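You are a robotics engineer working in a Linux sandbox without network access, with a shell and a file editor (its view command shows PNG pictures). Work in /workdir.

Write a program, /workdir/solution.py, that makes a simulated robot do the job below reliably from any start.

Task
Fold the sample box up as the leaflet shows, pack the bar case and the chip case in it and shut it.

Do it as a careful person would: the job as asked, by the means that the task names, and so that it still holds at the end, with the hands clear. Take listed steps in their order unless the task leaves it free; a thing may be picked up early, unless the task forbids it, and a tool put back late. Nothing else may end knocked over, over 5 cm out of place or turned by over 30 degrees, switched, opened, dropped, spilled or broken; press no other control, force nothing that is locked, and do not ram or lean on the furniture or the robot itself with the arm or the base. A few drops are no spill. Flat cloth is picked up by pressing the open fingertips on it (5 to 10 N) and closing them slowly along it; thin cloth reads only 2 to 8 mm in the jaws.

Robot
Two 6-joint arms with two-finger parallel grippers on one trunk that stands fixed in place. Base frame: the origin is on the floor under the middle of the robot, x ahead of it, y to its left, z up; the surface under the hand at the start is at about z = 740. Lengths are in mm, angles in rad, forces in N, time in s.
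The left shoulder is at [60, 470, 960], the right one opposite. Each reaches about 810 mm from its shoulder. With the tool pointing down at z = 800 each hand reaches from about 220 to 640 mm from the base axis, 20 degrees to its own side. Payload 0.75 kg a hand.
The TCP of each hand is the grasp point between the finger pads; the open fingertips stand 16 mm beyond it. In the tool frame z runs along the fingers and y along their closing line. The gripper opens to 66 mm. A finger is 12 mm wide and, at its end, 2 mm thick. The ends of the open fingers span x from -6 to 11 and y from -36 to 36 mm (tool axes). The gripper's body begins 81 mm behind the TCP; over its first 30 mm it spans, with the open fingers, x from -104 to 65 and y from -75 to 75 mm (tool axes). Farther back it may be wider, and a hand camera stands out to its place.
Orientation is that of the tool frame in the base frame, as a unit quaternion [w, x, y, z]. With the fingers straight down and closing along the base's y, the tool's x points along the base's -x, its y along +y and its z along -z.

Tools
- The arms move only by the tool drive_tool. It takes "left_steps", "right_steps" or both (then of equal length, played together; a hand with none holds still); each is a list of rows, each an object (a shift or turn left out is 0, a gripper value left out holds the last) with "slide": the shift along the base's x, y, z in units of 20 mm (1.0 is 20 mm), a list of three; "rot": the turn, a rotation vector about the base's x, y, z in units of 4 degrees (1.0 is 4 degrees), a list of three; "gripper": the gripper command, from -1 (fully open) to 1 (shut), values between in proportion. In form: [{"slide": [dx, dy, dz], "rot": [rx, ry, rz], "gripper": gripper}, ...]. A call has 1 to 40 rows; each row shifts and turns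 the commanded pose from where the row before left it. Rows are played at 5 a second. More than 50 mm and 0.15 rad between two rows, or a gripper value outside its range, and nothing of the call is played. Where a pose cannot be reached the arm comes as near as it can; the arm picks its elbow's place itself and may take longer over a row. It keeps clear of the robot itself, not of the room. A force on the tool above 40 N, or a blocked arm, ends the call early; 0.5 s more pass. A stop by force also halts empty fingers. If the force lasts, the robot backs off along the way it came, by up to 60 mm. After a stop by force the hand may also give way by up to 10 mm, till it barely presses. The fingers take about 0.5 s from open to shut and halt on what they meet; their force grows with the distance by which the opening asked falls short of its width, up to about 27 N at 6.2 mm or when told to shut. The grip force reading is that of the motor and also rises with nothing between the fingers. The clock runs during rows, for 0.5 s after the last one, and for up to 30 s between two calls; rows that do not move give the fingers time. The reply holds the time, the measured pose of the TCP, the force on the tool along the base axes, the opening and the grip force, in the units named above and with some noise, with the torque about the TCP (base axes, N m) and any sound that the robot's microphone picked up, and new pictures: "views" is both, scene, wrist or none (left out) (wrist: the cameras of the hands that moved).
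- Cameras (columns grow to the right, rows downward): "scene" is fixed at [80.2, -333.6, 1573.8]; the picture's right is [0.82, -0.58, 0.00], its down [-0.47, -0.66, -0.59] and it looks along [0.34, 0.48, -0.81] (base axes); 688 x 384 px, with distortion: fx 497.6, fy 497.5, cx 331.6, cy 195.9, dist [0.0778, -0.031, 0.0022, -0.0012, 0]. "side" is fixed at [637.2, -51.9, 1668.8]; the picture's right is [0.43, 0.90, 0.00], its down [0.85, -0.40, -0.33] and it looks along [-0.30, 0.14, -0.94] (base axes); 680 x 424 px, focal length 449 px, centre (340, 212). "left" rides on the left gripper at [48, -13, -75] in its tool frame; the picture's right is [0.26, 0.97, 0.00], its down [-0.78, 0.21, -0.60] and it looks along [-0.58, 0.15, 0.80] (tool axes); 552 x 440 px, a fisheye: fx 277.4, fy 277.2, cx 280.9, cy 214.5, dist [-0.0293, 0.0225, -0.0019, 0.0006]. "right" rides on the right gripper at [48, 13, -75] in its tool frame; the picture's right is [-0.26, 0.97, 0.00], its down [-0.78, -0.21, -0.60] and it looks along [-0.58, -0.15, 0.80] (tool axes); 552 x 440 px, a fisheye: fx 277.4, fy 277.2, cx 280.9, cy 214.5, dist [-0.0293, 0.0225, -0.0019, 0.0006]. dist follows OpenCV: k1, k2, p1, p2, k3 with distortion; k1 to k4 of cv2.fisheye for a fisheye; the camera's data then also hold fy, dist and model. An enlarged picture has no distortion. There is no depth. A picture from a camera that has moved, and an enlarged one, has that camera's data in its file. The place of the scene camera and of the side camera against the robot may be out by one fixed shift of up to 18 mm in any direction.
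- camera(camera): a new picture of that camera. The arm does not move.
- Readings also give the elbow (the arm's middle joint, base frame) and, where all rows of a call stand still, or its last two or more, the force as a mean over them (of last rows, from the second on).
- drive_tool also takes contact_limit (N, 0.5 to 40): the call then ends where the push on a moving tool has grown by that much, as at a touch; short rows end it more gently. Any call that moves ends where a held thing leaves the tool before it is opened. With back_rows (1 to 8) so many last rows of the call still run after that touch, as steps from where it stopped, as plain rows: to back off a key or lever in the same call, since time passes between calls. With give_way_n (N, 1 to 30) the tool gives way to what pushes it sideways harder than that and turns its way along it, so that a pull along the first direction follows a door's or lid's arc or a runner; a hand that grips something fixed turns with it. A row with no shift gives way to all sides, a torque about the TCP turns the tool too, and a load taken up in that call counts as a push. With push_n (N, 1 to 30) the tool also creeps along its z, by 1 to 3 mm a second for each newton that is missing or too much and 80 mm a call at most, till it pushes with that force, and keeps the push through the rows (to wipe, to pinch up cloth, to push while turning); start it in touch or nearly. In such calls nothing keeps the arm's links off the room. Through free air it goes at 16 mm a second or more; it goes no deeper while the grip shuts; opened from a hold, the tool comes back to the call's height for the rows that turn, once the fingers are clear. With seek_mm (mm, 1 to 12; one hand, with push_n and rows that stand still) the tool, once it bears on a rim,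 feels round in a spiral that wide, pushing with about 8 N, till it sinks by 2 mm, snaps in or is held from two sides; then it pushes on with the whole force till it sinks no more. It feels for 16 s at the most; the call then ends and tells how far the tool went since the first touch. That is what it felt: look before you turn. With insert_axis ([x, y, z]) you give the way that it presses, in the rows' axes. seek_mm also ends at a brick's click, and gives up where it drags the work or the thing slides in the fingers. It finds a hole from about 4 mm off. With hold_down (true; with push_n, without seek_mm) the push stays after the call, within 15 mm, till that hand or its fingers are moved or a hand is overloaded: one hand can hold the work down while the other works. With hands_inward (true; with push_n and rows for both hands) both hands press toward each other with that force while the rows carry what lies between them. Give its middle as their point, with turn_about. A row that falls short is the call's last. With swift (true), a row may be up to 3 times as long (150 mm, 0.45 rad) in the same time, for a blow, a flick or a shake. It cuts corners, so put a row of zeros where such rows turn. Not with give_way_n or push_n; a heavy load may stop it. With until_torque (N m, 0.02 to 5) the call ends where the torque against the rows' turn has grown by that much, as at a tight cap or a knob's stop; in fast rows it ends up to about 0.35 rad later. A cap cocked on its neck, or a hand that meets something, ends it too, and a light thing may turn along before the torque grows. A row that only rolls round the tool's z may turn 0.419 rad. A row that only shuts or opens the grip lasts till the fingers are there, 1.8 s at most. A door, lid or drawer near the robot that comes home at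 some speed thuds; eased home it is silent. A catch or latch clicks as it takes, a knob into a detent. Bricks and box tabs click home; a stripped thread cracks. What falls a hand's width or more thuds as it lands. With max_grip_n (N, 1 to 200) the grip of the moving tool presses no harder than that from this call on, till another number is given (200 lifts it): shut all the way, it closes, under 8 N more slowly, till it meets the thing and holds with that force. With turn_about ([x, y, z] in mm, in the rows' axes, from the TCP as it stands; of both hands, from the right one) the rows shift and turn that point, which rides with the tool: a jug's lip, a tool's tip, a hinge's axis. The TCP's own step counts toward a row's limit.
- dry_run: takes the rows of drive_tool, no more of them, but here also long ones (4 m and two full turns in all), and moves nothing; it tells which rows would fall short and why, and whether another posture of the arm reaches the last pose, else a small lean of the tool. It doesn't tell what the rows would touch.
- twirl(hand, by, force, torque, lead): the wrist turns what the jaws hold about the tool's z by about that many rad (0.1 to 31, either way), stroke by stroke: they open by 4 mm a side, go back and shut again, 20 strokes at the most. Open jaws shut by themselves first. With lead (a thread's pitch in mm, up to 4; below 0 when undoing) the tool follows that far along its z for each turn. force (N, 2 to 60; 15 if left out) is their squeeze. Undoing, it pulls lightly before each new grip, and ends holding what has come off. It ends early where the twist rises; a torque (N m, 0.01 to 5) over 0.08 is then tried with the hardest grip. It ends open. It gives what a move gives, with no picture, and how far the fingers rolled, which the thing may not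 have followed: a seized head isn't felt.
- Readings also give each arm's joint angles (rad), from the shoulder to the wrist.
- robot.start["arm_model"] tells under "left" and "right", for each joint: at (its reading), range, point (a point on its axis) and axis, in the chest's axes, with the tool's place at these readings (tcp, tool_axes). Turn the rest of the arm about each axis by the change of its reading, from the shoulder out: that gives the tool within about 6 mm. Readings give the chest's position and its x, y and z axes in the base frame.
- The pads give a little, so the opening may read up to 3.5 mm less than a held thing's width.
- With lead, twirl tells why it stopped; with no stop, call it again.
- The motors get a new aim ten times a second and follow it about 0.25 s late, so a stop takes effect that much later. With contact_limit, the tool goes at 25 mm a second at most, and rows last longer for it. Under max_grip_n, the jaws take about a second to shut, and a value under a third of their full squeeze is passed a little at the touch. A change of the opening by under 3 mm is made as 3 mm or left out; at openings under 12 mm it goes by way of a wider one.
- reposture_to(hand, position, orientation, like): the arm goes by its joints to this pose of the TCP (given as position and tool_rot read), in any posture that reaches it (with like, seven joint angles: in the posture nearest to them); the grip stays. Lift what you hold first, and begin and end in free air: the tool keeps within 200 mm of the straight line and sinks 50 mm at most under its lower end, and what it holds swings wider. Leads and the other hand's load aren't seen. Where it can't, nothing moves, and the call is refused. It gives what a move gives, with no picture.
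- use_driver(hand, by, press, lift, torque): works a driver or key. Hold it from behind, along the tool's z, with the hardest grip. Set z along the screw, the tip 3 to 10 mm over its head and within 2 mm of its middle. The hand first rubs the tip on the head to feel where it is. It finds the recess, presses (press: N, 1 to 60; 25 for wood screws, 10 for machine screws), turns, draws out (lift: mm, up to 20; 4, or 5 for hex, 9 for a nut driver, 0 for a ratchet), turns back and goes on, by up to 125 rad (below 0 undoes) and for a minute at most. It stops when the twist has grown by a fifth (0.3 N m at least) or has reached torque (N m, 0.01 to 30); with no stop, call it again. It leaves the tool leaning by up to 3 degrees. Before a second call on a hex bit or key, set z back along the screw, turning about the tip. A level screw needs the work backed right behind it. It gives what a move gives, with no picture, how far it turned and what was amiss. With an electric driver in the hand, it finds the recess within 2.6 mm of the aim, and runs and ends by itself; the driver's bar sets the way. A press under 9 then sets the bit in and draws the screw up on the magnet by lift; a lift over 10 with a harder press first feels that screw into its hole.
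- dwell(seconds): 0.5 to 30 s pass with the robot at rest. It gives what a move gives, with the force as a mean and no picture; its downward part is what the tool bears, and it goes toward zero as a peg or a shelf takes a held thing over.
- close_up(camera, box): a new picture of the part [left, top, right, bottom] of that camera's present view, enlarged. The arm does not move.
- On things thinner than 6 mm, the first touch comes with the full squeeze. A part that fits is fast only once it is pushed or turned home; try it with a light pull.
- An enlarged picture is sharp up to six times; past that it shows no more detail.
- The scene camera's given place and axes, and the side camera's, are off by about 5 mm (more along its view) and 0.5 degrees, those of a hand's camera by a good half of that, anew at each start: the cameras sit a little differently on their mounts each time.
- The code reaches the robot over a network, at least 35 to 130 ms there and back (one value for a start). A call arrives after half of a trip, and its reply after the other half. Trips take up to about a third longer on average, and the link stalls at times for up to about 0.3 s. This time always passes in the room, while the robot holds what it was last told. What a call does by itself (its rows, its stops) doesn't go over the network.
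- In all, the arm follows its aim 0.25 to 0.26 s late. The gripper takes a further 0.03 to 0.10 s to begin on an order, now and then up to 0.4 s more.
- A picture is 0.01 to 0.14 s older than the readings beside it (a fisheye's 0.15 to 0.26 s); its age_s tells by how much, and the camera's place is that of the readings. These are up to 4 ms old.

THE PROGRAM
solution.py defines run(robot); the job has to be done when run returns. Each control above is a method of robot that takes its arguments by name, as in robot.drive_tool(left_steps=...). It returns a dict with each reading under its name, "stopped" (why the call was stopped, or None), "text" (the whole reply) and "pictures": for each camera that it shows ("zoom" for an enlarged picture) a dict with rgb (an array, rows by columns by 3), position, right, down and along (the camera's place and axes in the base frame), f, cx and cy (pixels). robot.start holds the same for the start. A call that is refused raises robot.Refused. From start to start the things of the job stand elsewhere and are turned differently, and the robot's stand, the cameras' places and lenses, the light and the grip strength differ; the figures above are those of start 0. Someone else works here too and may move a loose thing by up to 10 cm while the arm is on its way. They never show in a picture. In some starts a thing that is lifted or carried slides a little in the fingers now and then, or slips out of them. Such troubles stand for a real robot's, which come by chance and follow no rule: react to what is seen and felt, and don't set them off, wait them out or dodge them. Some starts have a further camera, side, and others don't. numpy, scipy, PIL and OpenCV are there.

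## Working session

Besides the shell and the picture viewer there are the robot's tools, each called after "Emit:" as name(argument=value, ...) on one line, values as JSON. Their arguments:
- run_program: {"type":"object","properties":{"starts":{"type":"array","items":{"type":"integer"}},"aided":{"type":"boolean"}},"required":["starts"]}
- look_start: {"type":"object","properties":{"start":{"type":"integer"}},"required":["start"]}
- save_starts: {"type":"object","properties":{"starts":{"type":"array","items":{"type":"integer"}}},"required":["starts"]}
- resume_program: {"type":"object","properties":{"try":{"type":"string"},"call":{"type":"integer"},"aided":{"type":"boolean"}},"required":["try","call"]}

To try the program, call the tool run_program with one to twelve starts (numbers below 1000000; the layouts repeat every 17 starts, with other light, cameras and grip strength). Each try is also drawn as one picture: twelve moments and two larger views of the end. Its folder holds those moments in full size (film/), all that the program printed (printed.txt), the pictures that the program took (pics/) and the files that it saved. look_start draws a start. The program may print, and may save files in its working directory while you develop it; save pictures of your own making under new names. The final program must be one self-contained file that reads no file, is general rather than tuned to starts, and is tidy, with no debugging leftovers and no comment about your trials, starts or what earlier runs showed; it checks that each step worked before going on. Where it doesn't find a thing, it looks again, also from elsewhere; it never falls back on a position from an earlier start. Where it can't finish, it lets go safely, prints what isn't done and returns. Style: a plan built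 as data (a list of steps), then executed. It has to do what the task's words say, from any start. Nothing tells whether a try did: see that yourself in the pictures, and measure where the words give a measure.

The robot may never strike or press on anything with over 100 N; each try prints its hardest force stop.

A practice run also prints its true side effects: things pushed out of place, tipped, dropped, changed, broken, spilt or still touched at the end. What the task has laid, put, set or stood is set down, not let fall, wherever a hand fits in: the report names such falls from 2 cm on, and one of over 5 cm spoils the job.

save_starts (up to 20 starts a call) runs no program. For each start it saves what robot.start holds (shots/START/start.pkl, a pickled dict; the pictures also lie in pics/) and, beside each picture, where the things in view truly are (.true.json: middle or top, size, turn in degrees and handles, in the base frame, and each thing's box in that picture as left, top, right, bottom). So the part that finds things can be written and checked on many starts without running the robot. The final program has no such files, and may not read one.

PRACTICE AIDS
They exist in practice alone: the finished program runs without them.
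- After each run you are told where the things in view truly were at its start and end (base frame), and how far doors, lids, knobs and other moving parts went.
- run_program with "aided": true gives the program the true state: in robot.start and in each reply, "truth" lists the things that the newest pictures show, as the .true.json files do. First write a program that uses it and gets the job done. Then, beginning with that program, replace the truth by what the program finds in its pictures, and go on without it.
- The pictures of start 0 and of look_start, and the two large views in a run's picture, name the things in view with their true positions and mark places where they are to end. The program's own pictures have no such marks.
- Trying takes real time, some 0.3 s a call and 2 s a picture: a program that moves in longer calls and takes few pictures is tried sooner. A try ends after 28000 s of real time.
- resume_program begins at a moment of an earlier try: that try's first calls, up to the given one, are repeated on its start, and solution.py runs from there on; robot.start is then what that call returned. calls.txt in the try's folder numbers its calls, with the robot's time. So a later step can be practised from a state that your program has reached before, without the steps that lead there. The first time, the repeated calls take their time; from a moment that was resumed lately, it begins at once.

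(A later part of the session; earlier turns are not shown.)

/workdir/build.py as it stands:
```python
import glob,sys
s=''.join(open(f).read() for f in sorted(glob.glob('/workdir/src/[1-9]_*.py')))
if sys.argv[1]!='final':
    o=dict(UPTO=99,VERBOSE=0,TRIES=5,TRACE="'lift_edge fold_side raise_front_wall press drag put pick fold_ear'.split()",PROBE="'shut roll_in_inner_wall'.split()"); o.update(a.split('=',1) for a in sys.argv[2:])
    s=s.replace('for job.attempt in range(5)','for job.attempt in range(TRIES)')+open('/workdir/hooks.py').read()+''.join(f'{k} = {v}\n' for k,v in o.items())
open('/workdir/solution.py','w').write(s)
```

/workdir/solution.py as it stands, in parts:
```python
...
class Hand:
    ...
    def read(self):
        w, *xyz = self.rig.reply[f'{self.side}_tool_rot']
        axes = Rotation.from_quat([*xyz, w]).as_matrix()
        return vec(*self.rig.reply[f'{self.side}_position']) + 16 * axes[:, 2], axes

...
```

View /workdir/a.png

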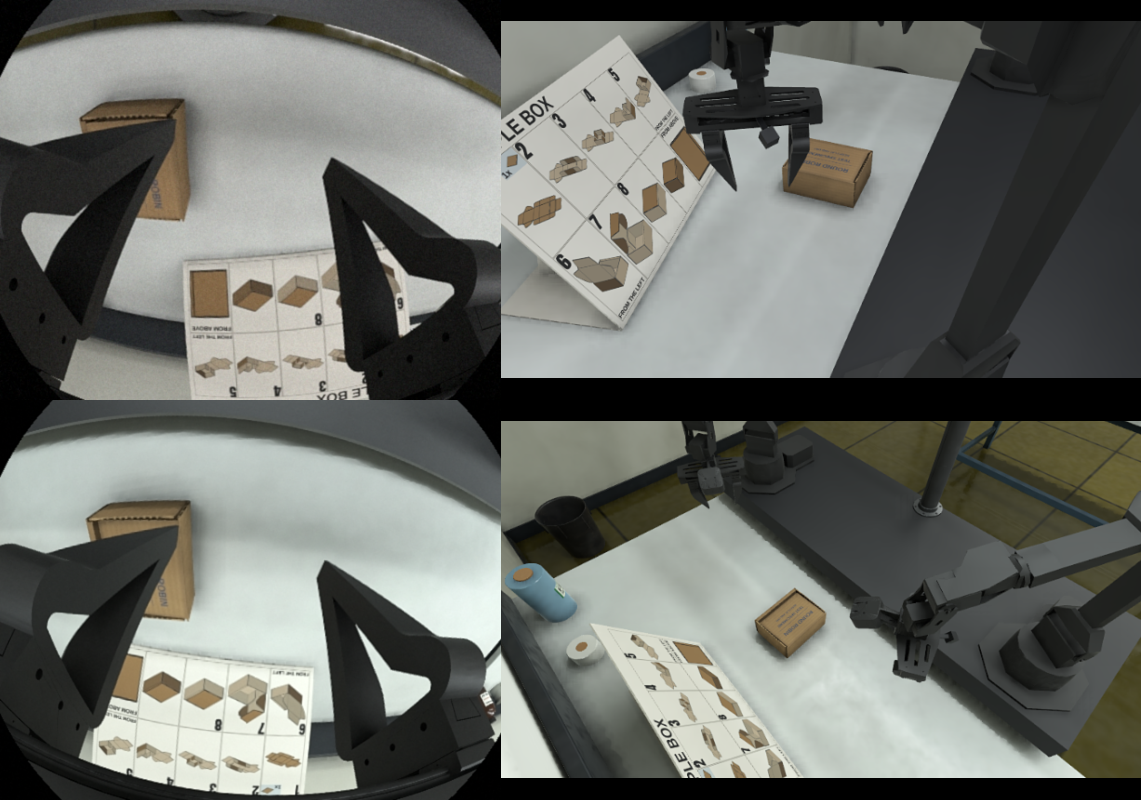

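```bash
cd /workdir
python3 build.py dev "TRACE='lift_edge fold_side raise_front_wall press slide put pick fold_ear drive_in_tabs'.split()" "PROBE=[]" "BEFORE='job.tracker.whites.pop(\"side\")'" && python3 -c "import ast;ast.parse(open('solution.py').read())"; tail -3 solution.py
```

```text
TRACE = 'lift_edge fold_side raise_front_wall press slide put pick fold_ear drive_in_tabs'.split()
PROBE = []
BEFORE = 'job.tracker.whites.pop("side")'
```

Emit:
run_program(starts=[73,80,81,82,84,85,86,88,94,100], aided=true)

```text
start 73: the program ran to its end; ended at 1001 s after 524 calls; force stops 0; side effects: none; picture: runs/078_start73/film.png
truly, at the start (base frame, mm): sample box middle [378.0, 77.0, 741.0], turned 33.0 degrees; bar case middle [264.0, -126.0, 748.0], turned 172.0 degrees; sample box inside top [377.0, 78.0, 743.0], turned 33.0 degrees; chip case middle [366.0, -234.0, 748.0], turned -71.0 degrees; sample box back wall middle [331.0, 149.0, 741.0], turned to -0.0 degrees (shut 90.0, open 0.0); sample box left back ear middle [249.0, 91.0, 741.0], turned to 0.0 degrees (shut 90.0, open 0.0); sample box left side middle [294.0, 22.0, 741.0], turned to -0.0 degrees (shut 90.0, open 0.0); sample box lid middle [287.0, 216.0, 741.0], turned to -0.0 degrees (shut 90.0, open 0.0); sample box right back ear middle [417.0, 201.0, 741.0], turned to 0.0 degrees (shut 90.0, open 0.0); sample box right side middle [462.0, 132.0, 741.0], turned to -0.0 degrees (shut 90.0, open 0.0); sample box front wall middle [425.0, 5.0, 741.0], turned to -0.0 degrees (shut 90.0, open 0.0); sample box left lid wing middle [213.0, 171.0, 741.0], turned to 0.0 degrees (shut 90.0, open 0.0); sample box left front ear middle [339.0, -47.0, 741.0], turned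 to -0.0 degrees (shut 90.0, open 0.0); sample box right lid wing middle [359.0, 266.0, 741.0], turned to 0.0 degrees (shut 90.0, open 0.0); sample box wall top middle [442.0, -22.0, 741.0], turned to -0.0 degrees (shut 90.0, open 0.0); sample box right front ear middle [507.0, 62.0, 741.0], turned to -0.0 degrees (shut 90.0, open 0.0)
truly, at the end (base frame, mm): sample box middle [364.0, -9.0, 741.0], turned 5.0 degrees; bar case middle [367.0, -7.0, 767.0], turned -175.0 degrees; sample box inside top [364.0, -7.0, 743.0], turned 5.0 degrees; chip case middle [364.0, -7.0, 751.0], turned 95.0 degrees; sample box wall top middle [369.0, -62.0, 799.0], turned to 94.8 degrees (shut 90.0, open 0.0); sample box left front ear middle [327.0, -66.0, 771.0], turned to 89.6 degrees (shut 90.0, open 0.0); sample box front wall middle [369.0, -66.0, 771.0], turned to 89.5 degrees (shut 90.0, open 0.0); sample box inner wall middle [368.0, -59.0, 770.0], turned to 84.4 degrees (shut 90.0, open 0.0); sample box lid flap middle [368.0, -54.0, 771.0], turned to 85.2 degrees (shut 90.0, open 0.0); sample box right front ear middle [411.0, -59.0, 771.0], turned to 89.6 degrees (shut 90.0, open 0.0); sample box back wall middle [360.0, 48.0, 771.0], turned to 88.0 degrees (shut 90.0, open 0.0); sample box left back ear middle [318.0, 41.0, 771.0], turned to 90.0 degrees (shut 90.0, open 0.0); sample box right back ear middle [402.0, 47.0, 771.0], turned to 90.2 degrees (shut 90.0, open 0.0); sample box lid middle [364.0, -2.0, 797.0], turned to 94.6 degrees (shut 90.0, open 0.0); sample box left side middle [293.0, -15.0, 771.0], turned to 89.9 degrees (shut 90.0, open 0.0); sample box left lid wing middle [299.0, -9.0, 777.0], turned to 93.9 degrees (shut 90.0, open 0.0)
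truly, parts that move: sample box back wall turns from 90 (shut) to 0 (open) degrees: -0 at the start, -1.1 to 90.5 on the way, 88 at the end; sample box left back ear turns from 90 (shut) to 0 (open) degrees: 0 at the start, -29.2 to 153.5 on the way, 90 at the end; sample box left side turns from 90 (shut) to 0 (open) degrees: -0 at the start, -0 to 149 on the way, 89.9 at the end; sample box lid turns from 90 (shut) to 0 (open) degrees: -0 at the start, -0.1 to 94.6 on the way, 94.6 at the end; sample box right back ear turns from 90 (shut) to 0 (open) degrees: 0 at the start, -16 to 154.4 on the way, 90.2 at the end; sample box right side turns from 90 (shut) to 0 (open) degrees: -0 at the start, -0 to 143.9 on the way, 89.8 at the end; sample box front wall turns from 90 (shut) to 0 (open) degrees: -0 at the start, -1 to 90.5 on the way, 89.5 at the end; sample box left lid wing turns from 90 (shut) to 0 (open) degrees: 0 at the start, 0 to 159.4 on the way, 93.9 at the end
set the bar case aside: the bar case is not as it was

start 80: the program ran to its end; ended at 927 s after 487 calls; force stops 0; side effects: none; picture: runs/078_start80/film.png
truly, at the start (base frame, mm): sample box middle [479.0, 96.0, 741.0], turned 6.0 degrees; bar case middle [380.0, -255.0, 748.0], turned -8.0 degrees; sample box inside top [479.0, 97.0, 743.0], turned 6.0 degrees; chip case middle [323.0, -84.0, 748.0], turned 1.0 degrees; sample box left back ear middle [370.0, 167.0, 741.0], turned to 0.0 degrees (shut 90.0, open 0.0); sample box left side middle [379.0, 85.0, 741.0], turned to -0.0 degrees (shut 90.0, open 0.0); sample box left lid wing middle [374.0, 254.0, 741.0], turned to 0.0 degrees (shut 90.0, open 0.0); sample box left front ear middle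 [388.0, 3.0, 741.0], turned to -0.0 degrees (shut 90.0, open 0.0); sample box back wall middle [470.0, 181.0, 741.0], turned to -0.0 degrees (shut 90.0, open 0.0); sample box lid middle [461.0, 261.0, 741.0], turned to -0.0 degrees (shut 90.0, open 0.0); sample box front wall middle [488.0, 10.0, 741.0], turned to -0.0 degrees (shut 90.0, open 0.0); sample box wall top middle [492.0, -22.0, 741.0], turned to -0.0 degrees (shut 90.0, open 0.0); sample box lid flap middle [452.0, 336.0, 741.0], turned to -0.0 degrees (shut 90.0, open 0.0); sample box right back ear middle [570.0, 189.0, 741.0], turned to 0.0 degrees (shut 90.0, open 0.0); sample box inner wall middle [495.0, -54.0, 741.0], turned to -0.0 degrees (shut 90.0, open 0.0); sample box right side middle [579.0, 107.0, 741.0], turned to -0.0 degrees (shut 90.0, open 0.0)
truly, at the end (base frame, mm): sample box middle [355.0, -2.0, 741.0], turned -1.0 degrees; bar case middle [352.0, 1.0, 767.0], turned -1.0 degrees; sample box inside top [355.0, 0.0, 743.0], turned -1.0 degrees; chip case middle [353.0, 3.0, 751.0], turned -91.0 degrees; sample box wall top middle [353.0, -55.0, 799.0], turned to 94.3 degrees (shut 90.0, open 0.0); sample box back wall middle [356.0, 56.0, 771.0], turned to 88.0 degrees (shut 90.0, open 0.0); sample box left back ear middle [314.0, 53.0, 771.0], turned to 89.7 degrees (shut 90.0, open 0.0); sample box front wall middle [353.0, -59.0, 771.0], turned to 89.5 degrees (shut 90.0, open 0.0); sample box left front ear middle [311.0, -54.0, 771.0], turned to 89.6 degrees (shut 90.0, open 0.0); sample box inner wall middle [353.0, -51.0, 770.0], turned to 85.0 degrees (shut 90.0, open 0.0); sample box right back ear middle [398.0, 50.0, 771.0], turned to 90.1 degrees (shut 90.0, open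 0.0); sample box right front ear middle [396.0, -56.0, 771.0], turned to 89.6 degrees (shut 90.0, open 0.0); sample box lid middle [355.0, 5.0, 797.0], turned to 94.7 degrees (shut 90.0, open 0.0); sample box left lid wing middle [290.0, 5.0, 777.0], turned to 95.4 degrees (shut 90.0, open 0.0); sample box left side middle [283.0, 0.0, 771.0], turned to 89.8 degrees (shut 90.0, open 0.0); sample box right lid wing middle [421.0, 2.0, 777.0], turned to 91.0 degrees (shut 90.0, open 0.0)
truly, parts that move: sample box left back ear turns from 90 (shut) to 0 (open) degrees: 0 at the start, -32.3 to 153.1 on the way, 89.7 at the end; sample box left side turns from 90 (shut) to 0 (open) degrees: -0 at the start, -0 to 149.7 on the way, 89.8 at the end; sample box left lid wing turns from 90 (shut) to 0 (open) degrees: 0 at the start, 0 to 160.9 on the way, 95.4 at the end; sample box left front ear turns from 90 (shut) to 0 (open) degrees: -0 at the start, -32 to 153.3 on the way, 89.6 at the end; sample box back wall turns from 90 (shut) to 0 (open) degrees: -0 at the start, -0.8 to 90.5 on the way, 88 at the end; sample box lid turns from 90 (shut) to 0 (open) degrees: -0 at the start, -3 to 94.7 on the way, 94.7 at the end; sample box front wall turns from 90 (shut) to 0 (open) degrees: -0 at the start, -0.7 to 90.5 on the way, 89.5 at the end; sample box wall top turns from 90 (shut) to 0 (open) degrees: -0 at the start, -0.9 to 97.4 on the way, 94.3 at the end

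start 81: the program ran to its end; ended at 908 s after 472 calls; force stops 0; side effects: none; picture: runs/078_start81/film.png
truly, at the start (base frame, mm): sample box middle [324.0, 120.0, 741.0], turned -2.0 degrees; bar case middle [367.0, -175.0, 748.0], turned -153.0 degrees; sample box inside top [324.0, 122.0, 743.0], turned -2.0 degrees; chip case middle [540.0, -120.0, 748.0], turned -175.0 degrees; sample box front wall middle [322.0, 34.0, 741.0], turned to -0.0 degrees (shut 90.0, open 0.0); sample box right side middle [425.0, 117.0, 741.0], turned to -0.0 degrees (shut 90.0, open 0.0); sample box back wall middle [327.0, 206.0, 741.0], turned to -0.0 degrees (shut 90.0, open 0.0); sample box wall top middle [321.0, 2.0, 741.0], turned to -0.0 degrees (shut 90.0, open 0.0); sample box left side middle [224.0, 123.0, 741.0], turned to -0.0 degrees (shut 90.0, open 0.0); sample box right front ear middle [422.0, 34.0, 741.0], turned to -0.0 degrees (shut 90.0, open 0.0); sample box right back ear middle [427.0, 200.0, 741.0], turned to 0.0 degrees (shut 90.0, open 0.0); sample box left front ear middle [221.0, 41.0, 741.0], turned to -0.0 degrees (shut 90.0, open 0.0); sample box inner wall middle [320.0, -30.0, 741.0], turned to -0.0 degrees (shut 90.0, open 0.0); sample box left back ear middle [227.0, 206.0, 741.0], turned to 0.0 degrees (shut 90.0, open 0.0); sample box lid middle [330.0, 286.0, 741.0], turned to -0.0 degrees (shut 90.0, open 0.0); sample box right lid wing middle [417.0, 286.0, 741.0], turned to 0.0 degrees (shut 90.0, open 0.0)
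truly, at the end (base frame, mm): sample box middle [354.0, -13.0, 742.0], turned -1.0 degrees; bar case middle [352.0, -17.0, 767.0], turned -1.0 degrees; sample box inside top [354.0, -11.0, 743.0], turned -1.0 degrees; chip case middle [352.0, -11.0, 751.0], turned 89.0 degrees; sample box wall top middle [353.0, -66.0, 799.0], turned to 94.9 degrees (shut 90.0, open 0.0); sample box front wall middle [353.0, -70.0, 771.0], turned to 89.5 degrees (shut 90.0, open 0.0); sample box left front ear middle [311.0, -66.0, 771.0], turned to 89.6 degrees (shut 90.0, open 0.0); sample box inner wall middle [353.0, -63.0, 770.0], turned to 84.4 degrees (shut 90.0, open 0.0); sample box lid flap middle [353.0, -58.0, 774.0], turned to 86.9 degrees (shut 90.0, open 0.0); sample box right front ear middle [395.0, -67.0, 771.0], turned to 89.6 degrees (shut 90.0, open 0.0); sample box back wall middle [355.0, 45.0, 771.0], turned to 87.9 degrees (shut 90.0, open 0.0); sample box left back ear middle [312.0, 41.0, 771.0], turned to 89.6 degrees (shut 90.0, open 0.0); sample box right back ear middle [397.0, 40.0, 771.0], turned to 89.7 degrees (shut 90.0, open 0.0); sample box lid middle [354.0, -6.0, 799.0], turned to 93.0 degrees (shut 90.0, open 0.0); sample box left lid wing middle [289.0, -7.0, 779.0], turned to 95.1 degrees (shut 90.0, open 0.0); sample box left side middle [282.0, -12.0, 771.0], turned to 89.9 degrees (shut 90.0, open 0.0)
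truly, parts that move: sample box front wall turns from 90 (shut) to 0 (open) degrees: -0 at the start, -1.5 to 90.5 on the way, 89.5 at the end; sample box right side turns from 90 (shut) to 0 (open) degrees: -0 at the start, -0 to 144.3 on the way, 89.8 at the end; sample box back wall turns from 90 (shut) to 0 (open) degrees: -0 at the start, -1 to 90.5 on the way, 87.9 at the end; sample box wall top turns from 90 (shut) to 0 (open) degrees: -0 at the start, -0.7 to 97.1 on the way, 94.9 at the end; sample box left side turns from 90 (shut) to 0 (open) degrees: -0 at the start, -0 to 149.5 on the way, 89.9 at the end; sample box right front ear turns from 90 (shut) to 0 (open) degrees: -0 at the start, -16.9 to 153.2 on the way, 89.6 at the end; sample box right back ear turns from 90 (shut) to 0 (open) degrees: 0 at the start, -17.1 to 153.8 on the way, 89.7 at the end; sample box left front ear turns from 90 (shut) to 0 (open) degrees: -0 at the start, -31 to 153 on the way, 89.6 at the end

start 82: the program ran to its end; ended at 957 s after 507 calls; force stops 0; side effects: none; picture: runs/078_start82/film.png
truly, at the start (base frame, mm): sample box middle [307.0, 132.0, 741.0], turned -7.0 degrees; bar case middle [312.0, -156.0, 748.0], turned 10.0 degrees; sample box inside top [307.0, 134.0, 743.0], turned -7.0 degrees; chip case middle [448.0, -99.0, 748.0], turned 133.0 degrees; sample box inner wall middle [288.0, -17.0, 741.0], turned to -0.0 degrees (shut 90.0, open 0.0); sample box right front ear middle [396.0, 38.0, 741.0], turned to -0.0 degrees (shut 90.0, open 0.0); sample box wall top middle [292.0, 15.0, 741.0], turned to -0.0 degrees (shut 90.0, open 0.0); sample box front wall middle [296.0, 47.0, 741.0], turned to -0.0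 degrees (shut 90.0, open 0.0); sample box back wall middle [318.0, 217.0, 741.0], turned to -0.0 degrees (shut 90.0, open 0.0); sample box right side middle [407.0, 119.0, 741.0], turned to -0.0 degrees (shut 90.0, open 0.0); sample box right back ear middle [417.0, 201.0, 741.0], turned to 0.0 degrees (shut 90.0, open 0.0); sample box left side middle [207.0, 145.0, 741.0], turned to -0.0 degrees (shut 90.0, open 0.0); sample box left back ear middle [218.0, 227.0, 741.0], turned to 0.0 degrees (shut 90.0, open 0.0); sample box left front ear middle [197.0, 63.0, 741.0], turned to -0.0 degrees (shut 90.0, open 0.0); sample box lid middle [328.0, 297.0, 741.0], turned to -0.0 degrees (shut 90.0, open 0.0); sample box right lid wing middle [415.0, 289.0, 741.0], turned to 0.0 degrees (shut 90.0, open 0.0)
truly, at the end (base frame, mm): sample box middle [357.0, -13.0, 742.0], turned 1.0 degrees; bar case middle [353.0, -17.0, 767.0], turned -178.0 degrees; sample box inside top [357.0, -12.0, 743.0], turned 1.0 degrees; chip case middle [355.0, -11.0, 751.0], turned -88.0 degrees; sample box wall top middle [358.0, -67.0, 799.0], turned to 94.9 degrees (shut 90.0, open 0.0); sample box front wall middle [358.0, -70.0, 771.0], turned to 89.5 degrees (shut 90.0, open 0.0); sample box left front ear middle [316.0, -68.0, 771.0], turned to 89.6 degrees (shut 90.0, open 0.0); sample box inner wall middle [358.0, -63.0, 770.0], turned to 84.3 degrees (shut 90.0, open 0.0); sample box lid flap middle [358.0, -59.0, 769.0], turned to 84.5 degrees (shut 90.0, open 0.0); sample box right front ear middle [400.0, -66.0, 771.0], turned to 89.6 degrees (shut 90.0, open 0.0); sample box back wall middle [355.0, 44.0, 771.0], turned to 88.0 degrees (shut 90.0, open 0.0); sample box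 left back ear middle [313.0, 39.0, 771.0], turned to 89.5 degrees (shut 90.0, open 0.0); sample box right back ear middle [397.0, 41.0, 771.0], turned to 89.5 degrees (shut 90.0, open 0.0); sample box lid middle [357.0, -6.0, 797.0], turned to 95.2 degrees (shut 90.0, open 0.0); sample box left side middle [285.0, -15.0, 771.0], turned to 89.8 degrees (shut 90.0, open 0.0); sample box left lid wing middle [291.0, -10.0, 776.0], turned to 94.2 degrees (shut 90.0, open 0.0)
truly, parts that move: sample box inner wall turns from 90 (shut) to 0 (open) degrees: -0 at the start, -0 to 102.1 on the way, 84.3 at the end; sample box right front ear turns from 90 (shut) to 0 (open) degrees: -0 at the start, -18 to 153.9 on the way, 89.6 at the end; sample box wall top turns from 90 (shut) to 0 (open) degrees: -0 at the start, -0.9 to 97 on the way, 94.9 at the end; sample box front wall turns from 90 (shut) to 0 (open) degrees: -0 at the start, -5.5 to 90.5 on the way, 89.5 at the end; sample box back wall turns from 90 (shut) to 0 (open) degrees: -0 at the start, -0.9 to 90.5 on the way, 88 at the end; sample box right side turns from 90 (shut) to 0 (open) degrees: -0 at the start, -0 to 144.7 on the way, 89.8 at the end; sample box right back ear turns from 90 (shut) to 0 (open) degrees: 0 at the start, -18.2 to 153.8 on the way, 89.5 at the end; sample box left side turns from 90 (shut) to 0 (open) degrees: -0 at the start, -0 to 147.6 on the way, 89.8 at the end

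start 84: the program ran to its end; ended at 969 s after 521 calls; force stops 0; side effects: none; picture: runs/078_start84/film.png
truly, at the start (base frame, mm): sample box middle [523.0, 218.0, 741.0], turned -22.0 degrees; bar case middle [328.0, -10.0, 748.0], turned 92.0 degrees; sample box inside top [524.0, 220.0, 743.0], turned -22.0 degrees; chip case middle [596.0, -53.0, 748.0], turned 110.0 degrees; sample box left side middle [430.0, 256.0, 741.0], turned to -0.0 degrees (shut 90.0, open 0.0); sample box left front ear middle [399.0, 179.0, 741.0], turned to -0.0 degrees (shut 90.0, open 0.0); sample box left back ear middle [460.0, 332.0, 741.0], turned to 0.0 degrees (shut 90.0, open 0.0); sample box front wall middle [491.0, 139.0, 741.0], turned to -0.0 degrees (shut 90.0, open 0.0); sample box back wall middle [555.0, 298.0, 741.0], turned to -0.0 degrees (shut 90.0, open 0.0); sample box wall top middle [479.0, 108.0, 741.0], turned to -0.0 degrees (shut 90.0, open 0.0); sample box left lid wing middle [505.0, 407.0, 741.0], turned to 0.0 degrees (shut 90.0, open 0.0); sample box inner wall middle [467.0, 79.0, 741.0], turned to -0.0 degrees (shut 90.0, open 0.0); sample box lid middle [585.0, 373.0, 741.0], turned to -0.0 degrees (shut 90.0, open 0.0); sample box right side middle [617.0, 181.0, 741.0], turned to -0.0 degrees (shut 90.0, open 0.0); sample box right front ear middle [586.0, 104.0, 741.0], turned to -0.0 degrees (shut 90.0, open 0.0); sample box right back ear middle [647.0, 258.0, 741.0], turned to 0.0 degrees (shut 90.0, open 0.0)
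truly, at the end (base frame, mm): sample box middle [355.0, -4.0, 741.0], turned 2.0 degrees; bar case middle [355.0, -8.0, 767.0], turned -177.0 degrees; sample box inside top [355.0, -3.0, 743.0], turned 2.0 degrees; chip case middle [353.0, -5.0, 751.0], turned -87.0 degrees; sample box wall top middle [357.0, -58.0, 799.0], turned to 93.5 degrees (shut 90.0, open 0.0); sample box front wall middle [357.0, -61.0, 771.0], turned to 89.5 degrees (shut 90.0, open 0.0); sample box left front ear middle [315.0, -59.0, 771.0], turned to 89.6 degrees (shut 90.0, open 0.0); sample box inner wall middle [357.0, -54.0, 770.0], turned to 85.8 degrees (shut 90.0, open 0.0); sample box lid flap middle [357.0, -50.0, 769.0], turned to 84.9 degrees (shut 90.0, open 0.0); sample box right front ear middle [399.0, -56.0, 771.0], turned to 89.6 degrees (shut 90.0, open 0.0); sample box back wall middle [353.0, 53.0, 771.0], turned to 88.7 degrees (shut 90.0, open 0.0); sample box left back ear middle [311.0, 48.0, 771.0], turned to 89.5 degrees (shut 90.0, open 0.0); sample box right back ear middle [395.0, 50.0, 771.0], turned to 89.5 degrees (shut 90.0, open 0.0); sample box lid middle [355.0, 2.0, 796.0], turned to 94.9 degrees (shut 90.0, open 0.0); sample box left side middle [283.0, -7.0, 771.0], turned to 89.8 degrees (shut 90.0, open 0.0); sample box left lid wing middle [289.0, -2.0, 776.0], turned to 94.3 degrees (shut 90.0, open 0.0)
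truly, parts that move: sample box left side turns from 90 (shut) to 0 (open) degrees: -0 at the start, -0 to 146.7 on the way, 89.8 at the end; sample box left front ear turns from 90 (shut) to 0 (open) degrees: -0 at the start, -23.2 to 152.8 on the way, 89.6 at the end; sample box left back ear turns from 90 (shut) to 0 (open) degrees: 0 at the start, -23.4 to 153.6 on the way, 89.5 at the end; sample box front wall turns from 90 (shut) to 0 (open) degrees: -0 at the start, -5 to 90.5 on the way, 89.5 at the end; sample box back wall turns from 90 (shut) to 0 (open) degrees: -0 at the start, -0.6 to 90.5 on the way, 88.7 at the end; sample box wall top turns from 90 (shut) to 0 (open) degrees: -0 at the start, -1 to 96.4 on the way, 93.5 at the end; sample box left lid wing turns from 90 (shut) to 0 (open) degrees: 0 at the start, 0 to 159.2 on the way, 94.3 at the end; sample box inner wall turns from 90 (shut) to 0 (open) degrees: -0 at the start, -0 to 107.3 on the way, 85.8 at the end

start 85: the program ran to its end; ended at 984 s after 519 calls; force stops 0; side effects: none; picture: runs/078_start85/film.png
truly, at the start (base frame, mm): sample box middle [482.0, 92.0, 741.0], turned -8.0 degrees; bar case middle [266.0, -41.0, 748.0], turned -122.0 degrees; sample box inside top [483.0, 94.0, 743.0], turned -8.0 degrees; chip case middle [425.0, -170.0, 748.0], turned -157.0 degrees; sample box inner wall middle [462.0, -57.0, 741.0], turned to -0.0 degrees (shut 90.0, open 0.0); sample box left side middle [383.0, 106.0, 741.0], turned to -0.0 degrees (shut 90.0, open 0.0); sample box wall top middle [466.0, -25.0, 741.0], turned to -0.0 degrees (shut 90.0, open 0.0); sample box left back ear middle [394.0, 188.0, 741.0], turned to 0.0 degrees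 (shut 90.0, open 0.0); sample box left front ear middle [371.0, 24.0, 741.0], turned to -0.0 degrees (shut 90.0, open 0.0); sample box front wall middle [471.0, 7.0, 741.0], turned to -0.0 degrees (shut 90.0, open 0.0); sample box back wall middle [494.0, 177.0, 741.0], turned to -0.0 degrees (shut 90.0, open 0.0); sample box left lid wing middle [420.0, 271.0, 741.0], turned to 0.0 degrees (shut 90.0, open 0.0); sample box right front ear middle [571.0, -4.0, 741.0], turned to -0.0 degrees (shut 90.0, open 0.0); sample box lid middle [505.0, 257.0, 741.0], turned to -0.0 degrees (shut 90.0, open 0.0); sample box right side middle [582.0, 78.0, 741.0], turned to -0.0 degrees (shut 90.0, open 0.0); sample box right back ear middle [593.0, 160.0, 741.0], turned to 0.0 degrees (shut 90.0, open 0.0)
truly, at the end (base frame, mm): sample box middle [352.0, -18.0, 741.0], turned 1.0 degrees; bar case middle [351.0, -19.0, 767.0], turned 2.0 degrees; sample box inside top [352.0, -16.0, 743.0], turned 1.0 degrees; chip case middle [351.0, -15.0, 751.0], turned 92.0 degrees; sample box wall top middle [353.0, -71.0, 799.0], turned to 94.8 degrees (shut 90.0, open 0.0); sample box front wall middle [353.0, -75.0, 771.0], turned to 89.5 degrees (shut 90.0, open 0.0); sample box left front ear middle [311.0, -72.0, 771.0], turned to 89.6 degrees (shut 90.0, open 0.0); sample box inner wall middle [353.0, -68.0, 770.0], turned to 84.5 degrees (shut 90.0, open 0.0); sample box lid flap middle [353.0, -63.0, 771.0], turned to 85.2 degrees (shut 90.0, open 0.0); sample box right front ear middle [395.0, -70.0, 771.0], turned to 89.6 degrees (shut 90.0, open 0.0); sample box back wall middle [351.0, 40.0, 771.0], turned to 88.0 degrees (shut 90.0, open 0.0); sample box left back ear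 middle [309.0, 34.0, 771.0], turned to 89.8 degrees (shut 90.0, open 0.0); sample box right back ear middle [393.0, 36.0, 771.0], turned to 90.2 degrees (shut 90.0, open 0.0); sample box lid middle [352.0, -11.0, 797.0], turned to 94.6 degrees (shut 90.0, open 0.0); sample box left lid wing middle [287.0, -14.0, 777.0], turned to 95.1 degrees (shut 90.0, open 0.0); sample box left side middle [281.0, -19.0, 771.0], turned to 89.9 degrees (shut 90.0, open 0.0)
truly, parts that move: sample box inner wall turns from 90 (shut) to 0 (open) degrees: -0 at the start, -0 to 108.1 on the way, 84.5 at the end; sample box left side turns from 90 (shut) to 0 (open) degrees: -0 at the start, -0 to 148 on the way, 89.9 at the end; sample box wall top turns from 90 (shut) to 0 (open) degrees: -0 at the start, -0.8 to 96.2 on the way, 94.8 at the end; sample box left back ear turns from 90 (shut) to 0 (open) degrees: 0 at the start, -27.5 to 154.2 on the way, 89.8 at the end; sample box left front ear turns from 90 (shut) to 0 (open) degrees: -0 at the start, -27.2 to 152.9 on the way, 89.6 at the end; sample box front wall turns from 90 (shut) to 0 (open) degrees: -0 at the start, -4.8 to 90.5 on the way, 89.5 at the end; sample box back wall turns from 90 (shut) to 0 (open) degrees: -0 at the start, -0.5 to 90.5 on the way, 88 at the end; sample box left lid wing turns from 90 (shut) to 0 (open) degrees: 0 at the start, 0 to 160.3 on the way, 95.1 at the end

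start 86: the program ran to its end; ended at 960 s after 528 calls; force stops 0; side effects: none; picture: runs/078_start86/film.png
truly, at the start (base frame, mm): sample box middle [285.0, 24.0, 741.0], turned 10.0 degrees; bar case middle [325.0, -248.0, 748.0], turned -12.0 degrees; sample box inside top [285.0, 26.0, 743.0], turned 10.0 degrees; chip case middle [439.0, -207.0, 748.0], turned -74.0 degrees; sample box right side middle [384.0, 41.0, 741.0], turned to -0.0 degrees (shut 90.0, open 0.0); sample box right back ear middle [371.0, 122.0, 741.0], turned to 0.0 degrees (shut 90.0, open 0.0); sample box back wall middle [271.0, 109.0, 741.0], turned to -0.0 degrees (shut 90.0, open 0.0); sample box right front ear middle [398.0, -40.0, 741.0], turned to -0.0 degrees (shut 90.0, open 0.0); sample box front wall middle [299.0, -60.0, 741.0], turned to -0.0 degrees (shut 90.0, open 0.0); sample box wall top middle [305.0, -92.0, 741.0], turned to -0.0 degrees (shut 90.0, open 0.0); sample box right lid wing middle [343.0, 205.0, 741.0], turned to 0.0 degrees (shut 90.0, open 0.0); sample box lid middle [258.0, 188.0, 741.0], turned to -0.0 degrees (shut 90.0, open 0.0); sample box left side middle [186.0, 8.0, 741.0], turned to -0.0 degrees (shut 90.0, open 0.0); sample box left back ear middle [172.0, 89.0, 741.0], turned to 0.0 degrees (shut 90.0, open 0.0); sample box inner wall middle [310.0, -124.0, 741.0], turned to -0.0 degrees (shut 90.0, open 0.0); sample box left front ear middle [200.0, -74.0, 741.0], turned to -0.0 degrees (shut 90.0, open 0.0)
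truly, at the end (base frame, mm): sample box middle [361.0, -11.0, 741.0], turned 4.0 degrees; bar case middle [359.0, -10.0, 767.0], turned 4.0 degrees; sample box inside top [361.0, -9.0, 743.0], turned 4.0 degrees; chip case middle [360.0, -10.0, 751.0], turned 93.0 degrees; sample box wall top middle [364.0, -64.0, 799.0], turned to 94.7 degrees (shut 90.0, open 0.0); sample box front wall middle [364.0, -68.0, 771.0], turned to 89.5 degrees (shut 90.0, open 0.0); sample box left front ear middle [322.0, -67.0, 771.0], turned to 89.6 degrees (shut 90.0, open 0.0); sample box inner wall middle [364.0, -61.0, 770.0], turned to 84.6 degrees (shut 90.0, open 0.0); sample box lid flap middle [364.0, -56.0, 769.0], turned to 84.6 degrees (shut 90.0, open 0.0); sample box right front ear middle [406.0, -62.0, 771.0], turned to 89.6 degrees (shut 90.0, open 0.0); sample box back wall middle [357.0, 46.0, 771.0], turned to 88.0 degrees (shut 90.0, open 0.0); sample box left back ear middle [315.0, 40.0, 771.0], turned to 89.5 degrees (shut 90.0, open 0.0); sample box right back ear middle [399.0, 45.0, 771.0], turned to 89.5 degrees (shut 90.0, open 0.0); sample box lid middle [360.0, -4.0, 797.0], turned to 95.2 degrees (shut 90.0, open 0.0); sample box left side middle [289.0, -16.0, 771.0], turned to 89.8 degrees (shut 90.0, open 0.0); sample box left lid wing middle [295.0, -10.0, 777.0], turned to 94.9 degrees (shut 90.0, open 0.0)
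truly, parts that move: sample box right side turns from 90 (shut) to 0 (open) degrees: -0 at the start, -0 to 144.7 on the way, 89.8 at the end; sample box right back ear turns from 90 (shut) to 0 (open) degrees: 0 at the start, -18.1 to 153.7 on the way, 89.5 at the end; sample box back wall turns from 90 (shut) to 0 (open) degrees: -0 at the start, -0.6 to 90.5 on the way, 88 at the end; sample box right front ear turns from 90 (shut) to 0 (open) degrees: -0 at the start, -17.9 to 153.2 on the way, 89.6 at the end; sample box front wall turns from 90 (shut) to 0 (open) degrees: -0 at the start, -2.7 to 90.5 on the way, 89.5 at the end; sample box wall top turns from 90 (shut) to 0 (open) degrees: -0 at the start, -0.7 to 96.8 on the way, 94.7 at the end; sample box right lid wing turns from 90 (shut) to 0 (open) degrees: 0 at the start, 0 to 157.6 on the way, 92.9 at the end; sample box lid turns from 90 (shut) to 0 (open) degrees: -0 at the start, -0.1 to 95.2 on the way, 95.2 at the end
pack the bar case: the bar case is not as it was

start 88: the program ran to its end; ended at 1039 s after 551 calls; force stops 1, the hardest at 40 N; side effects: none; picture: runs/078_start88/film.png
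truly, at the start (base frame, mm): sample box middle [309.0, 235.0, 741.0], turned 37.0 degrees; bar case middle [381.0, -103.0, 748.0], turned -110.0 degrees; sample box inside top [308.0, 237.0, 743.0], turned 37.0 degrees; chip case middle [494.0, 5.0, 748.0], turned 81.0 degrees; sample box right back ear middle [339.0, 362.0, 741.0], turned to 0.0 degrees (shut 90.0, open 0.0); sample box right side middle [389.0, 296.0, 741.0], turned to -0.0 degrees (shut 90.0, open 0.0); sample box back wall middle [257.0, 304.0, 741.0], turned to -0.0 degrees (shut 90.0, open 0.0); sample box right lid wing middle [277.0, 423.0, 741.0], turned to 0.0 degrees (shut 90.0, open 0.0); sample box right front ear middle [439.0, 229.0, 741.0], turned to -0.0 degrees (shut 90.0, open 0.0); sample box lid middle [209.0, 368.0, 741.0], turned to -0.0 degrees (shut 90.0, open 0.0); sample box front wall middle [360.0, 167.0, 741.0], turned to -0.0 degrees (shut 90.0, open 0.0); sample box inner wall middle [399.0, 115.0, 741.0], turned to -0.0 degrees (shut 90.0, open 0.0); sample box left front ear middle [278.0, 109.0, 741.0], turned to -0.0 degrees (shut 90.0, open 0.0); sample box wall top middle [380.0, 141.0, 741.0], turned to -0.0 degrees (shut 90.0, open 0.0); sample box left back ear middle [179.0, 241.0, 741.0], turned to 0.0 degrees (shut 90.0, open 0.0); sample box left side middle [228.0, 175.0, 741.0], turned to -0.0 degrees (shut 90.0, open 0.0)
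truly, at the end (base frame, mm): sample box middle [354.0, -15.0, 741.0], turned 2.0 degrees; bar case middle [352.0, -14.0, 767.0], turned 2.0 degrees; sample box inside top [354.0, -13.0, 743.0], turned 2.0 degrees; chip case middle [353.0, -14.0, 751.0], turned -87.0 degrees; sample box wall top middle [356.0, -68.0, 799.0], turned to 94.6 degrees (shut 90.0, open 0.0); sample box front wall middle [356.0, -72.0, 771.0], turned to 89.5 degrees (shut 90.0, open 0.0); sample box left front ear middle [313.0, -70.0, 771.0], turned to 89.6 degrees (shut 90.0, open 0.0); sample box inner wall middle [355.0, -65.0, 770.0], turned to 84.7 degrees (shut 90.0, open 0.0); sample box lid flap middle [355.0, -60.0, 770.0], turned to 85.0 degrees (shut 90.0, open 0.0); sample box right front ear middle [398.0, -67.0, 771.0], turned to 89.6 degrees (shut 90.0, open 0.0); sample box back wall middle [351.0, 43.0, 771.0], turned to 88.0 degrees (shut 90.0, open 0.0); sample box left back ear middle [309.0, 37.0, 771.0], turned to 89.5 degrees (shut 90.0, open 0.0); sample box right back ear middle [394.0, 40.0, 771.0], turned to 89.5 degrees (shut 90.0, open 0.0); sample box lid middle [353.0, -8.0, 797.0], turned to 94.8 degrees (shut 90.0, open 0.0); sample box left side middle [282.0, -18.0, 771.0], turned to 89.8 degrees (shut 90.0, open 0.0); sample box left lid wing middle [288.0, -12.0, 777.0], turned to 94.4 degrees (shut 90.0, open 0.0)
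truly, parts that move: sample box right back ear turns from 90 (shut) to 0 (open) degrees: 0 at the start, -18.3 to 152.9 on the way, 89.5 at the end; sample box right side turns from 90 (shut) to 0 (open) degrees: -0 at the start, -0 to 144.7 on the way, 89.8 at the end; sample box back wall turns from 90 (shut) to 0 (open) degrees: -0 at the start, -0.5 to 90.5 on the way, 88 at the end; sample box right lid wing turns from 90 (shut) to 0 (open) degrees: 0 at the start, 0 to 156.6 on the way, 91.7 at the end; sample box right front ear turns from 90 (shut) to 0 (open) degrees: -0 at the start, -18.1 to 153.2 on the way, 89.6 at the end; sample box lid turns from 90 (shut) to 0 (open) degrees: -0 at the start, -0.9 to 94.8 on the way, 94.8 at the end; sample box front wall turns from 90 (shut) to 0 (open) degrees: -0 at the start, -3 to 90.5 on the way, 89.5 at the end; sample box inner wall turns from 90 (shut) to 0 (open) degrees: -0 at the start, -0 to 105.4 on the way, 84.7 at the end
bring the blank between the hands: stopped in row 5 (left hand): the force on the tool passed its limit at 40

start 94: the program ran to its end; ended at 1050 s after 566 calls; force stops 0; side effects: none; picture: runs/078_start94/film.png
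truly, at the start (base frame, mm): sample box middle [267.0, 46.0, 741.0], turned 36.0 degrees; bar case middle [317.0, -196.0, 748.0], turned -127.0 degrees; sample box inside top [266.0, 47.0, 743.0], turned 36.0 degrees; chip case middle [479.0, -71.0, 748.0], turned -40.0 degrees; sample box inner wall middle [355.0, -76.0, 741.0], turned to -0.0 degrees (shut 90.0, open 0.0); sample box wall top middle [336.0, -50.0, 741.0], turned to -0.0 degrees (shut 90.0, open 0.0); sample box front wall middle [318.0, -24.0, 741.0], turned to -0.0 degrees (shut 90.0, open 0.0); sample box left front ear middle [234.0, -80.0, 741.0], turned to -0.0 degrees (shut 90.0, open 0.0); sample box right front ear middle [397.0, 37.0, 741.0], turned to -0.0 degrees (shut 90.0, open 0.0); sample box right back ear middle [301.0, 171.0, 741.0], turned to 0.0 degrees (shut 90.0, open 0.0); sample box right side middle [349.0, 104.0, 741.0], turned to -0.0 degrees (shut 90.0, open 0.0); sample box back wall middle [217.0, 115.0, 741.0], turned to -0.0 degrees (shut 90.0, open 0.0); sample box right lid wing middle [240.0, 234.0, 741.0], turned to 0.0 degrees (shut 90.0, open 0.0); sample box left side middle [186.0, -13.0, 741.0], turned to -0.0 degrees (shut 90.0, open 0.0); sample box lid middle [171.0, 181.0, 741.0], turned to -0.0 degrees (shut 90.0, open 0.0); sample box left back ear middle [138.0, 54.0, 741.0], turned to 0.0 degrees (shut 90.0, open 0.0)
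truly, at the end (base frame, mm): sample box middle [359.0, -6.0, 742.0], turned 5.0 degrees; bar case middle [358.0, -7.0, 767.0], turned 5.0 degrees; sample box inside top [359.0, -5.0, 743.0], turned 5.0 degrees; chip case middle [359.0, -5.0, 751.0], turned -85.0 degrees; sample box wall top middle [364.0, -60.0, 799.0], turned to 94.9 degrees (shut 90.0, open 0.0); leaflet middle [597.0, 258.0, 873.0], turned -78.0 degrees; sample box left front ear middle [322.0, -63.0, 771.0], turned to 89.6 degrees (shut 90.0, open 0.0); sample box front wall middle [364.0, -63.0, 771.0], turned to 89.5 degrees (shut 90.0, open 0.0); sample box inner wall middle [364.0, -56.0, 770.0], turned to 84.4 degrees (shut 90.0, open 0.0); sample box right front ear middle [406.0, -56.0, 771.0], turned to 89.6 degrees (shut 90.0, open 0.0); sample box back wall middle [354.0, 51.0, 771.0], turned to 88.0 degrees (shut 90.0, open 0.0); sample box left back ear middle [313.0, 43.0, 771.0], turned to 89.6 degrees (shut 90.0, open 0.0); sample box lid middle [359.0, 1.0, 796.0], turned to 95.4 degrees (shut 90.0, open 0.0); sample box left side middle [288.0, -13.0, 771.0], turned to 89.9 degrees (shut 90.0, open 0.0); sample box left lid wing middle [293.0, -7.0, 776.0], turned to 93.4 degrees (shut 90.0, open 0.0); sample box right side middle [431.0, 0.0, 771.0], turned to 89.9 degrees (shut 90.0, open 0.0)
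truly, parts that move: sample box inner wall turns from 90 (shut) to 0 (open) degrees: -0 at the start, -0 to 102.3 on the way, 84.4 at the end; sample box wall top turns from 90 (shut) to 0 (open) degrees: -0 at the start, -1.1 to 96.6 on the way, 94.9 at the end; sample box front wall turns from 90 (shut) to 0 (open) degrees: -0 at the start, -5 to 90.5 on the way, 89.5 at the end; sample box left front ear turns from 90 (shut) to 0 (open) degrees: -0 at the start, -24.7 to 152.8 on the way, 89.6 at the end; sample box right front ear turns from 90 (shut) to 0 (open) degrees: -0 at the start, -16.8 to 153.3 on the way, 89.6 at the end; sample box right back ear turns from 90 (shut) to 0 (open) degrees: 0 at the start, -17 to 152.8 on the way, 89.5 at the end; sample box right side turns from 90 (shut) to 0 (open) degrees: -0 at the start, -0 to 144.2 on the way, 89.9 at the end; sample box back wall turns from 90 (shut) to 0 (open) degrees: -0 at the start, -1 to 90.5 on the way, 88 at the end
set the bar case aside: stopped in row 6 (right hand): the held thing left the tool

start 100: the program ran to its end; ended at 999 s after 511 calls; force stops 1, the hardest at 40 N; side effects: none; picture: runs/078_start100/film.png
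truly, at the start (base frame, mm): sample box middle [482.0, 217.0, 741.0], turned 162.0 degrees; bar case middle [377.0, -118.0, 748.0], turned 175.0 degrees; sample box inside top [482.0, 215.0, 743.0], turned 162.0 degrees; chip case middle [505.0, -125.0, 748.0], turned -88.0 degrees; sample box right side middle [387.0, 249.0, 741.0], turned to -0.0 degrees (shut 90.0, open 0.0); sample box right back ear middle [361.0, 170.0, 741.0], turned to 0.0 degrees (shut 90.0, open 0.0); sample box right front ear middle [413.0, 327.0, 741.0], turned to -0.0 degrees (shut 90.0, open 0.0); sample box back wall middle [455.0, 136.0, 741.0], turned to -0.0 degrees (shut 90.0, open 0.0); sample box right lid wing middle [346.0, 84.0, 741.0], turned to 0.0 degrees (shut 90.0, open 0.0); sample box front wall middle [509.0, 298.0, 741.0], turned to -0.0 degrees (shut 90.0, open 0.0); sample box lid middle [430.0, 59.0, 741.0], turned to -0.0 degrees (shut 90.0, open 0.0); sample box wall top middle [520.0, 329.0, 741.0], turned to -0.0 degrees (shut 90.0, open 0.0); sample box left side middle [578.0, 185.0, 741.0], turned to -0.0 degrees (shut 90.0, open 0.0); sample box left back ear middle [551.0, 107.0, 741.0], turned to 0.0 degrees (shut 90.0, open 0.0); sample box lid flap middle [406.0, -13.0, 741.0], turned to -0.0 degrees (shut 90.0, open 0.0); sample box inner wall middle [530.0, 359.0, 741.0], turned to -0.0 degrees (shut 90.0, open 0.0)
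truly, at the end (base frame, mm): sample box middle [365.0, 19.0, 741.0], turned 177.0 degrees; bar case middle [361.0, 12.0, 767.0], turned -4.0 degrees; sample box inside top [364.0, 17.0, 743.0], turned 177.0 degrees; chip case middle [361.0, 13.0, 751.0], turned -93.0 degrees; sample box wall top middle [368.0, 72.0, 799.0], turned to 94.2 degrees (shut 90.0, open 0.0); sample box right front ear middle [325.0, 75.0, 771.0], turned to 89.6 degrees (shut 90.0, open 0.0); sample box front wall middle [368.0, 76.0, 771.0], turned to 89.5 degrees (shut 90.0, open 0.0); sample box inner wall middle [367.0, 68.0, 770.0], turned to 85.1 degrees (shut 90.0, open 0.0); sample box lid flap middle [367.0, 64.0, 770.0], turned to 84.8 degrees (shut 90.0, open 0.0); sample box left front ear middle [410.0, 70.0, 771.0], turned to 89.6 degrees (shut 90.0, open 0.0); sample box back wall middle [361.0, -39.0, 771.0], turned to 88.0 degrees (shut 90.0, open 0.0); sample box right back ear middle [320.0, -32.0, 771.0], turned to 89.6 degrees (shut 90.0, open 0.0); sample box lid middle [364.0, 12.0, 797.0], turned to 95.0 degrees (shut 90.0, open 0.0); sample box left back ear middle [404.0, -37.0, 771.0], turned to 89.8 degrees (shut 90.0, open 0.0); sample box right side middle [293.0, 23.0, 771.0], turned to 89.8 degrees (shut 90.0, open 0.0); sample box right lid wing middle [299.0, 17.0, 777.0], turned to 95.0 degrees (shut 90.0, open 0.0)
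truly, parts that move: sample box right side turns from 90 (shut) to 0 (open) degrees: -0 at the start, -0 to 147.1 on the way, 89.8 at the end; sample box right back ear turns from 90 (shut) to 0 (open) degrees: 0 at the start, -24.5 to 153.4 on the way, 89.6 at the end; sample box right front ear turns from 90 (shut) to 0 (open) degrees: -0 at the start, -24.3 to 153 on the way, 89.6 at the end; sample box back wall turns from 90 (shut) to 0 (open) degrees: -0 at the start, -0.5 to 90.5 on the way, 88 at the end; sample box right lid wing turns from 90 (shut) to 0 (open) degrees: 0 at the start, 0 to 160.8 on the way, 95 at the end; sample box front wall turns from 90 (shut) to 0 (open) degrees: -0 at the start, -3.4 to 90.5 on the way, 89.5 at the end; sample box lid turns from 90 (shut) to 0 (open) degrees: -0 at the start, -6.1 to 95 on the way, 95 at the end; sample box wall top turns from 90 (shut) to 0 (open) degrees: -0 at the start, -0.8 to 96.9 on the way, 94.2 at the end
raise the back wall: stopped in row 1 (left hand): the force on the tool passed its limit at 40 N (the reading
```

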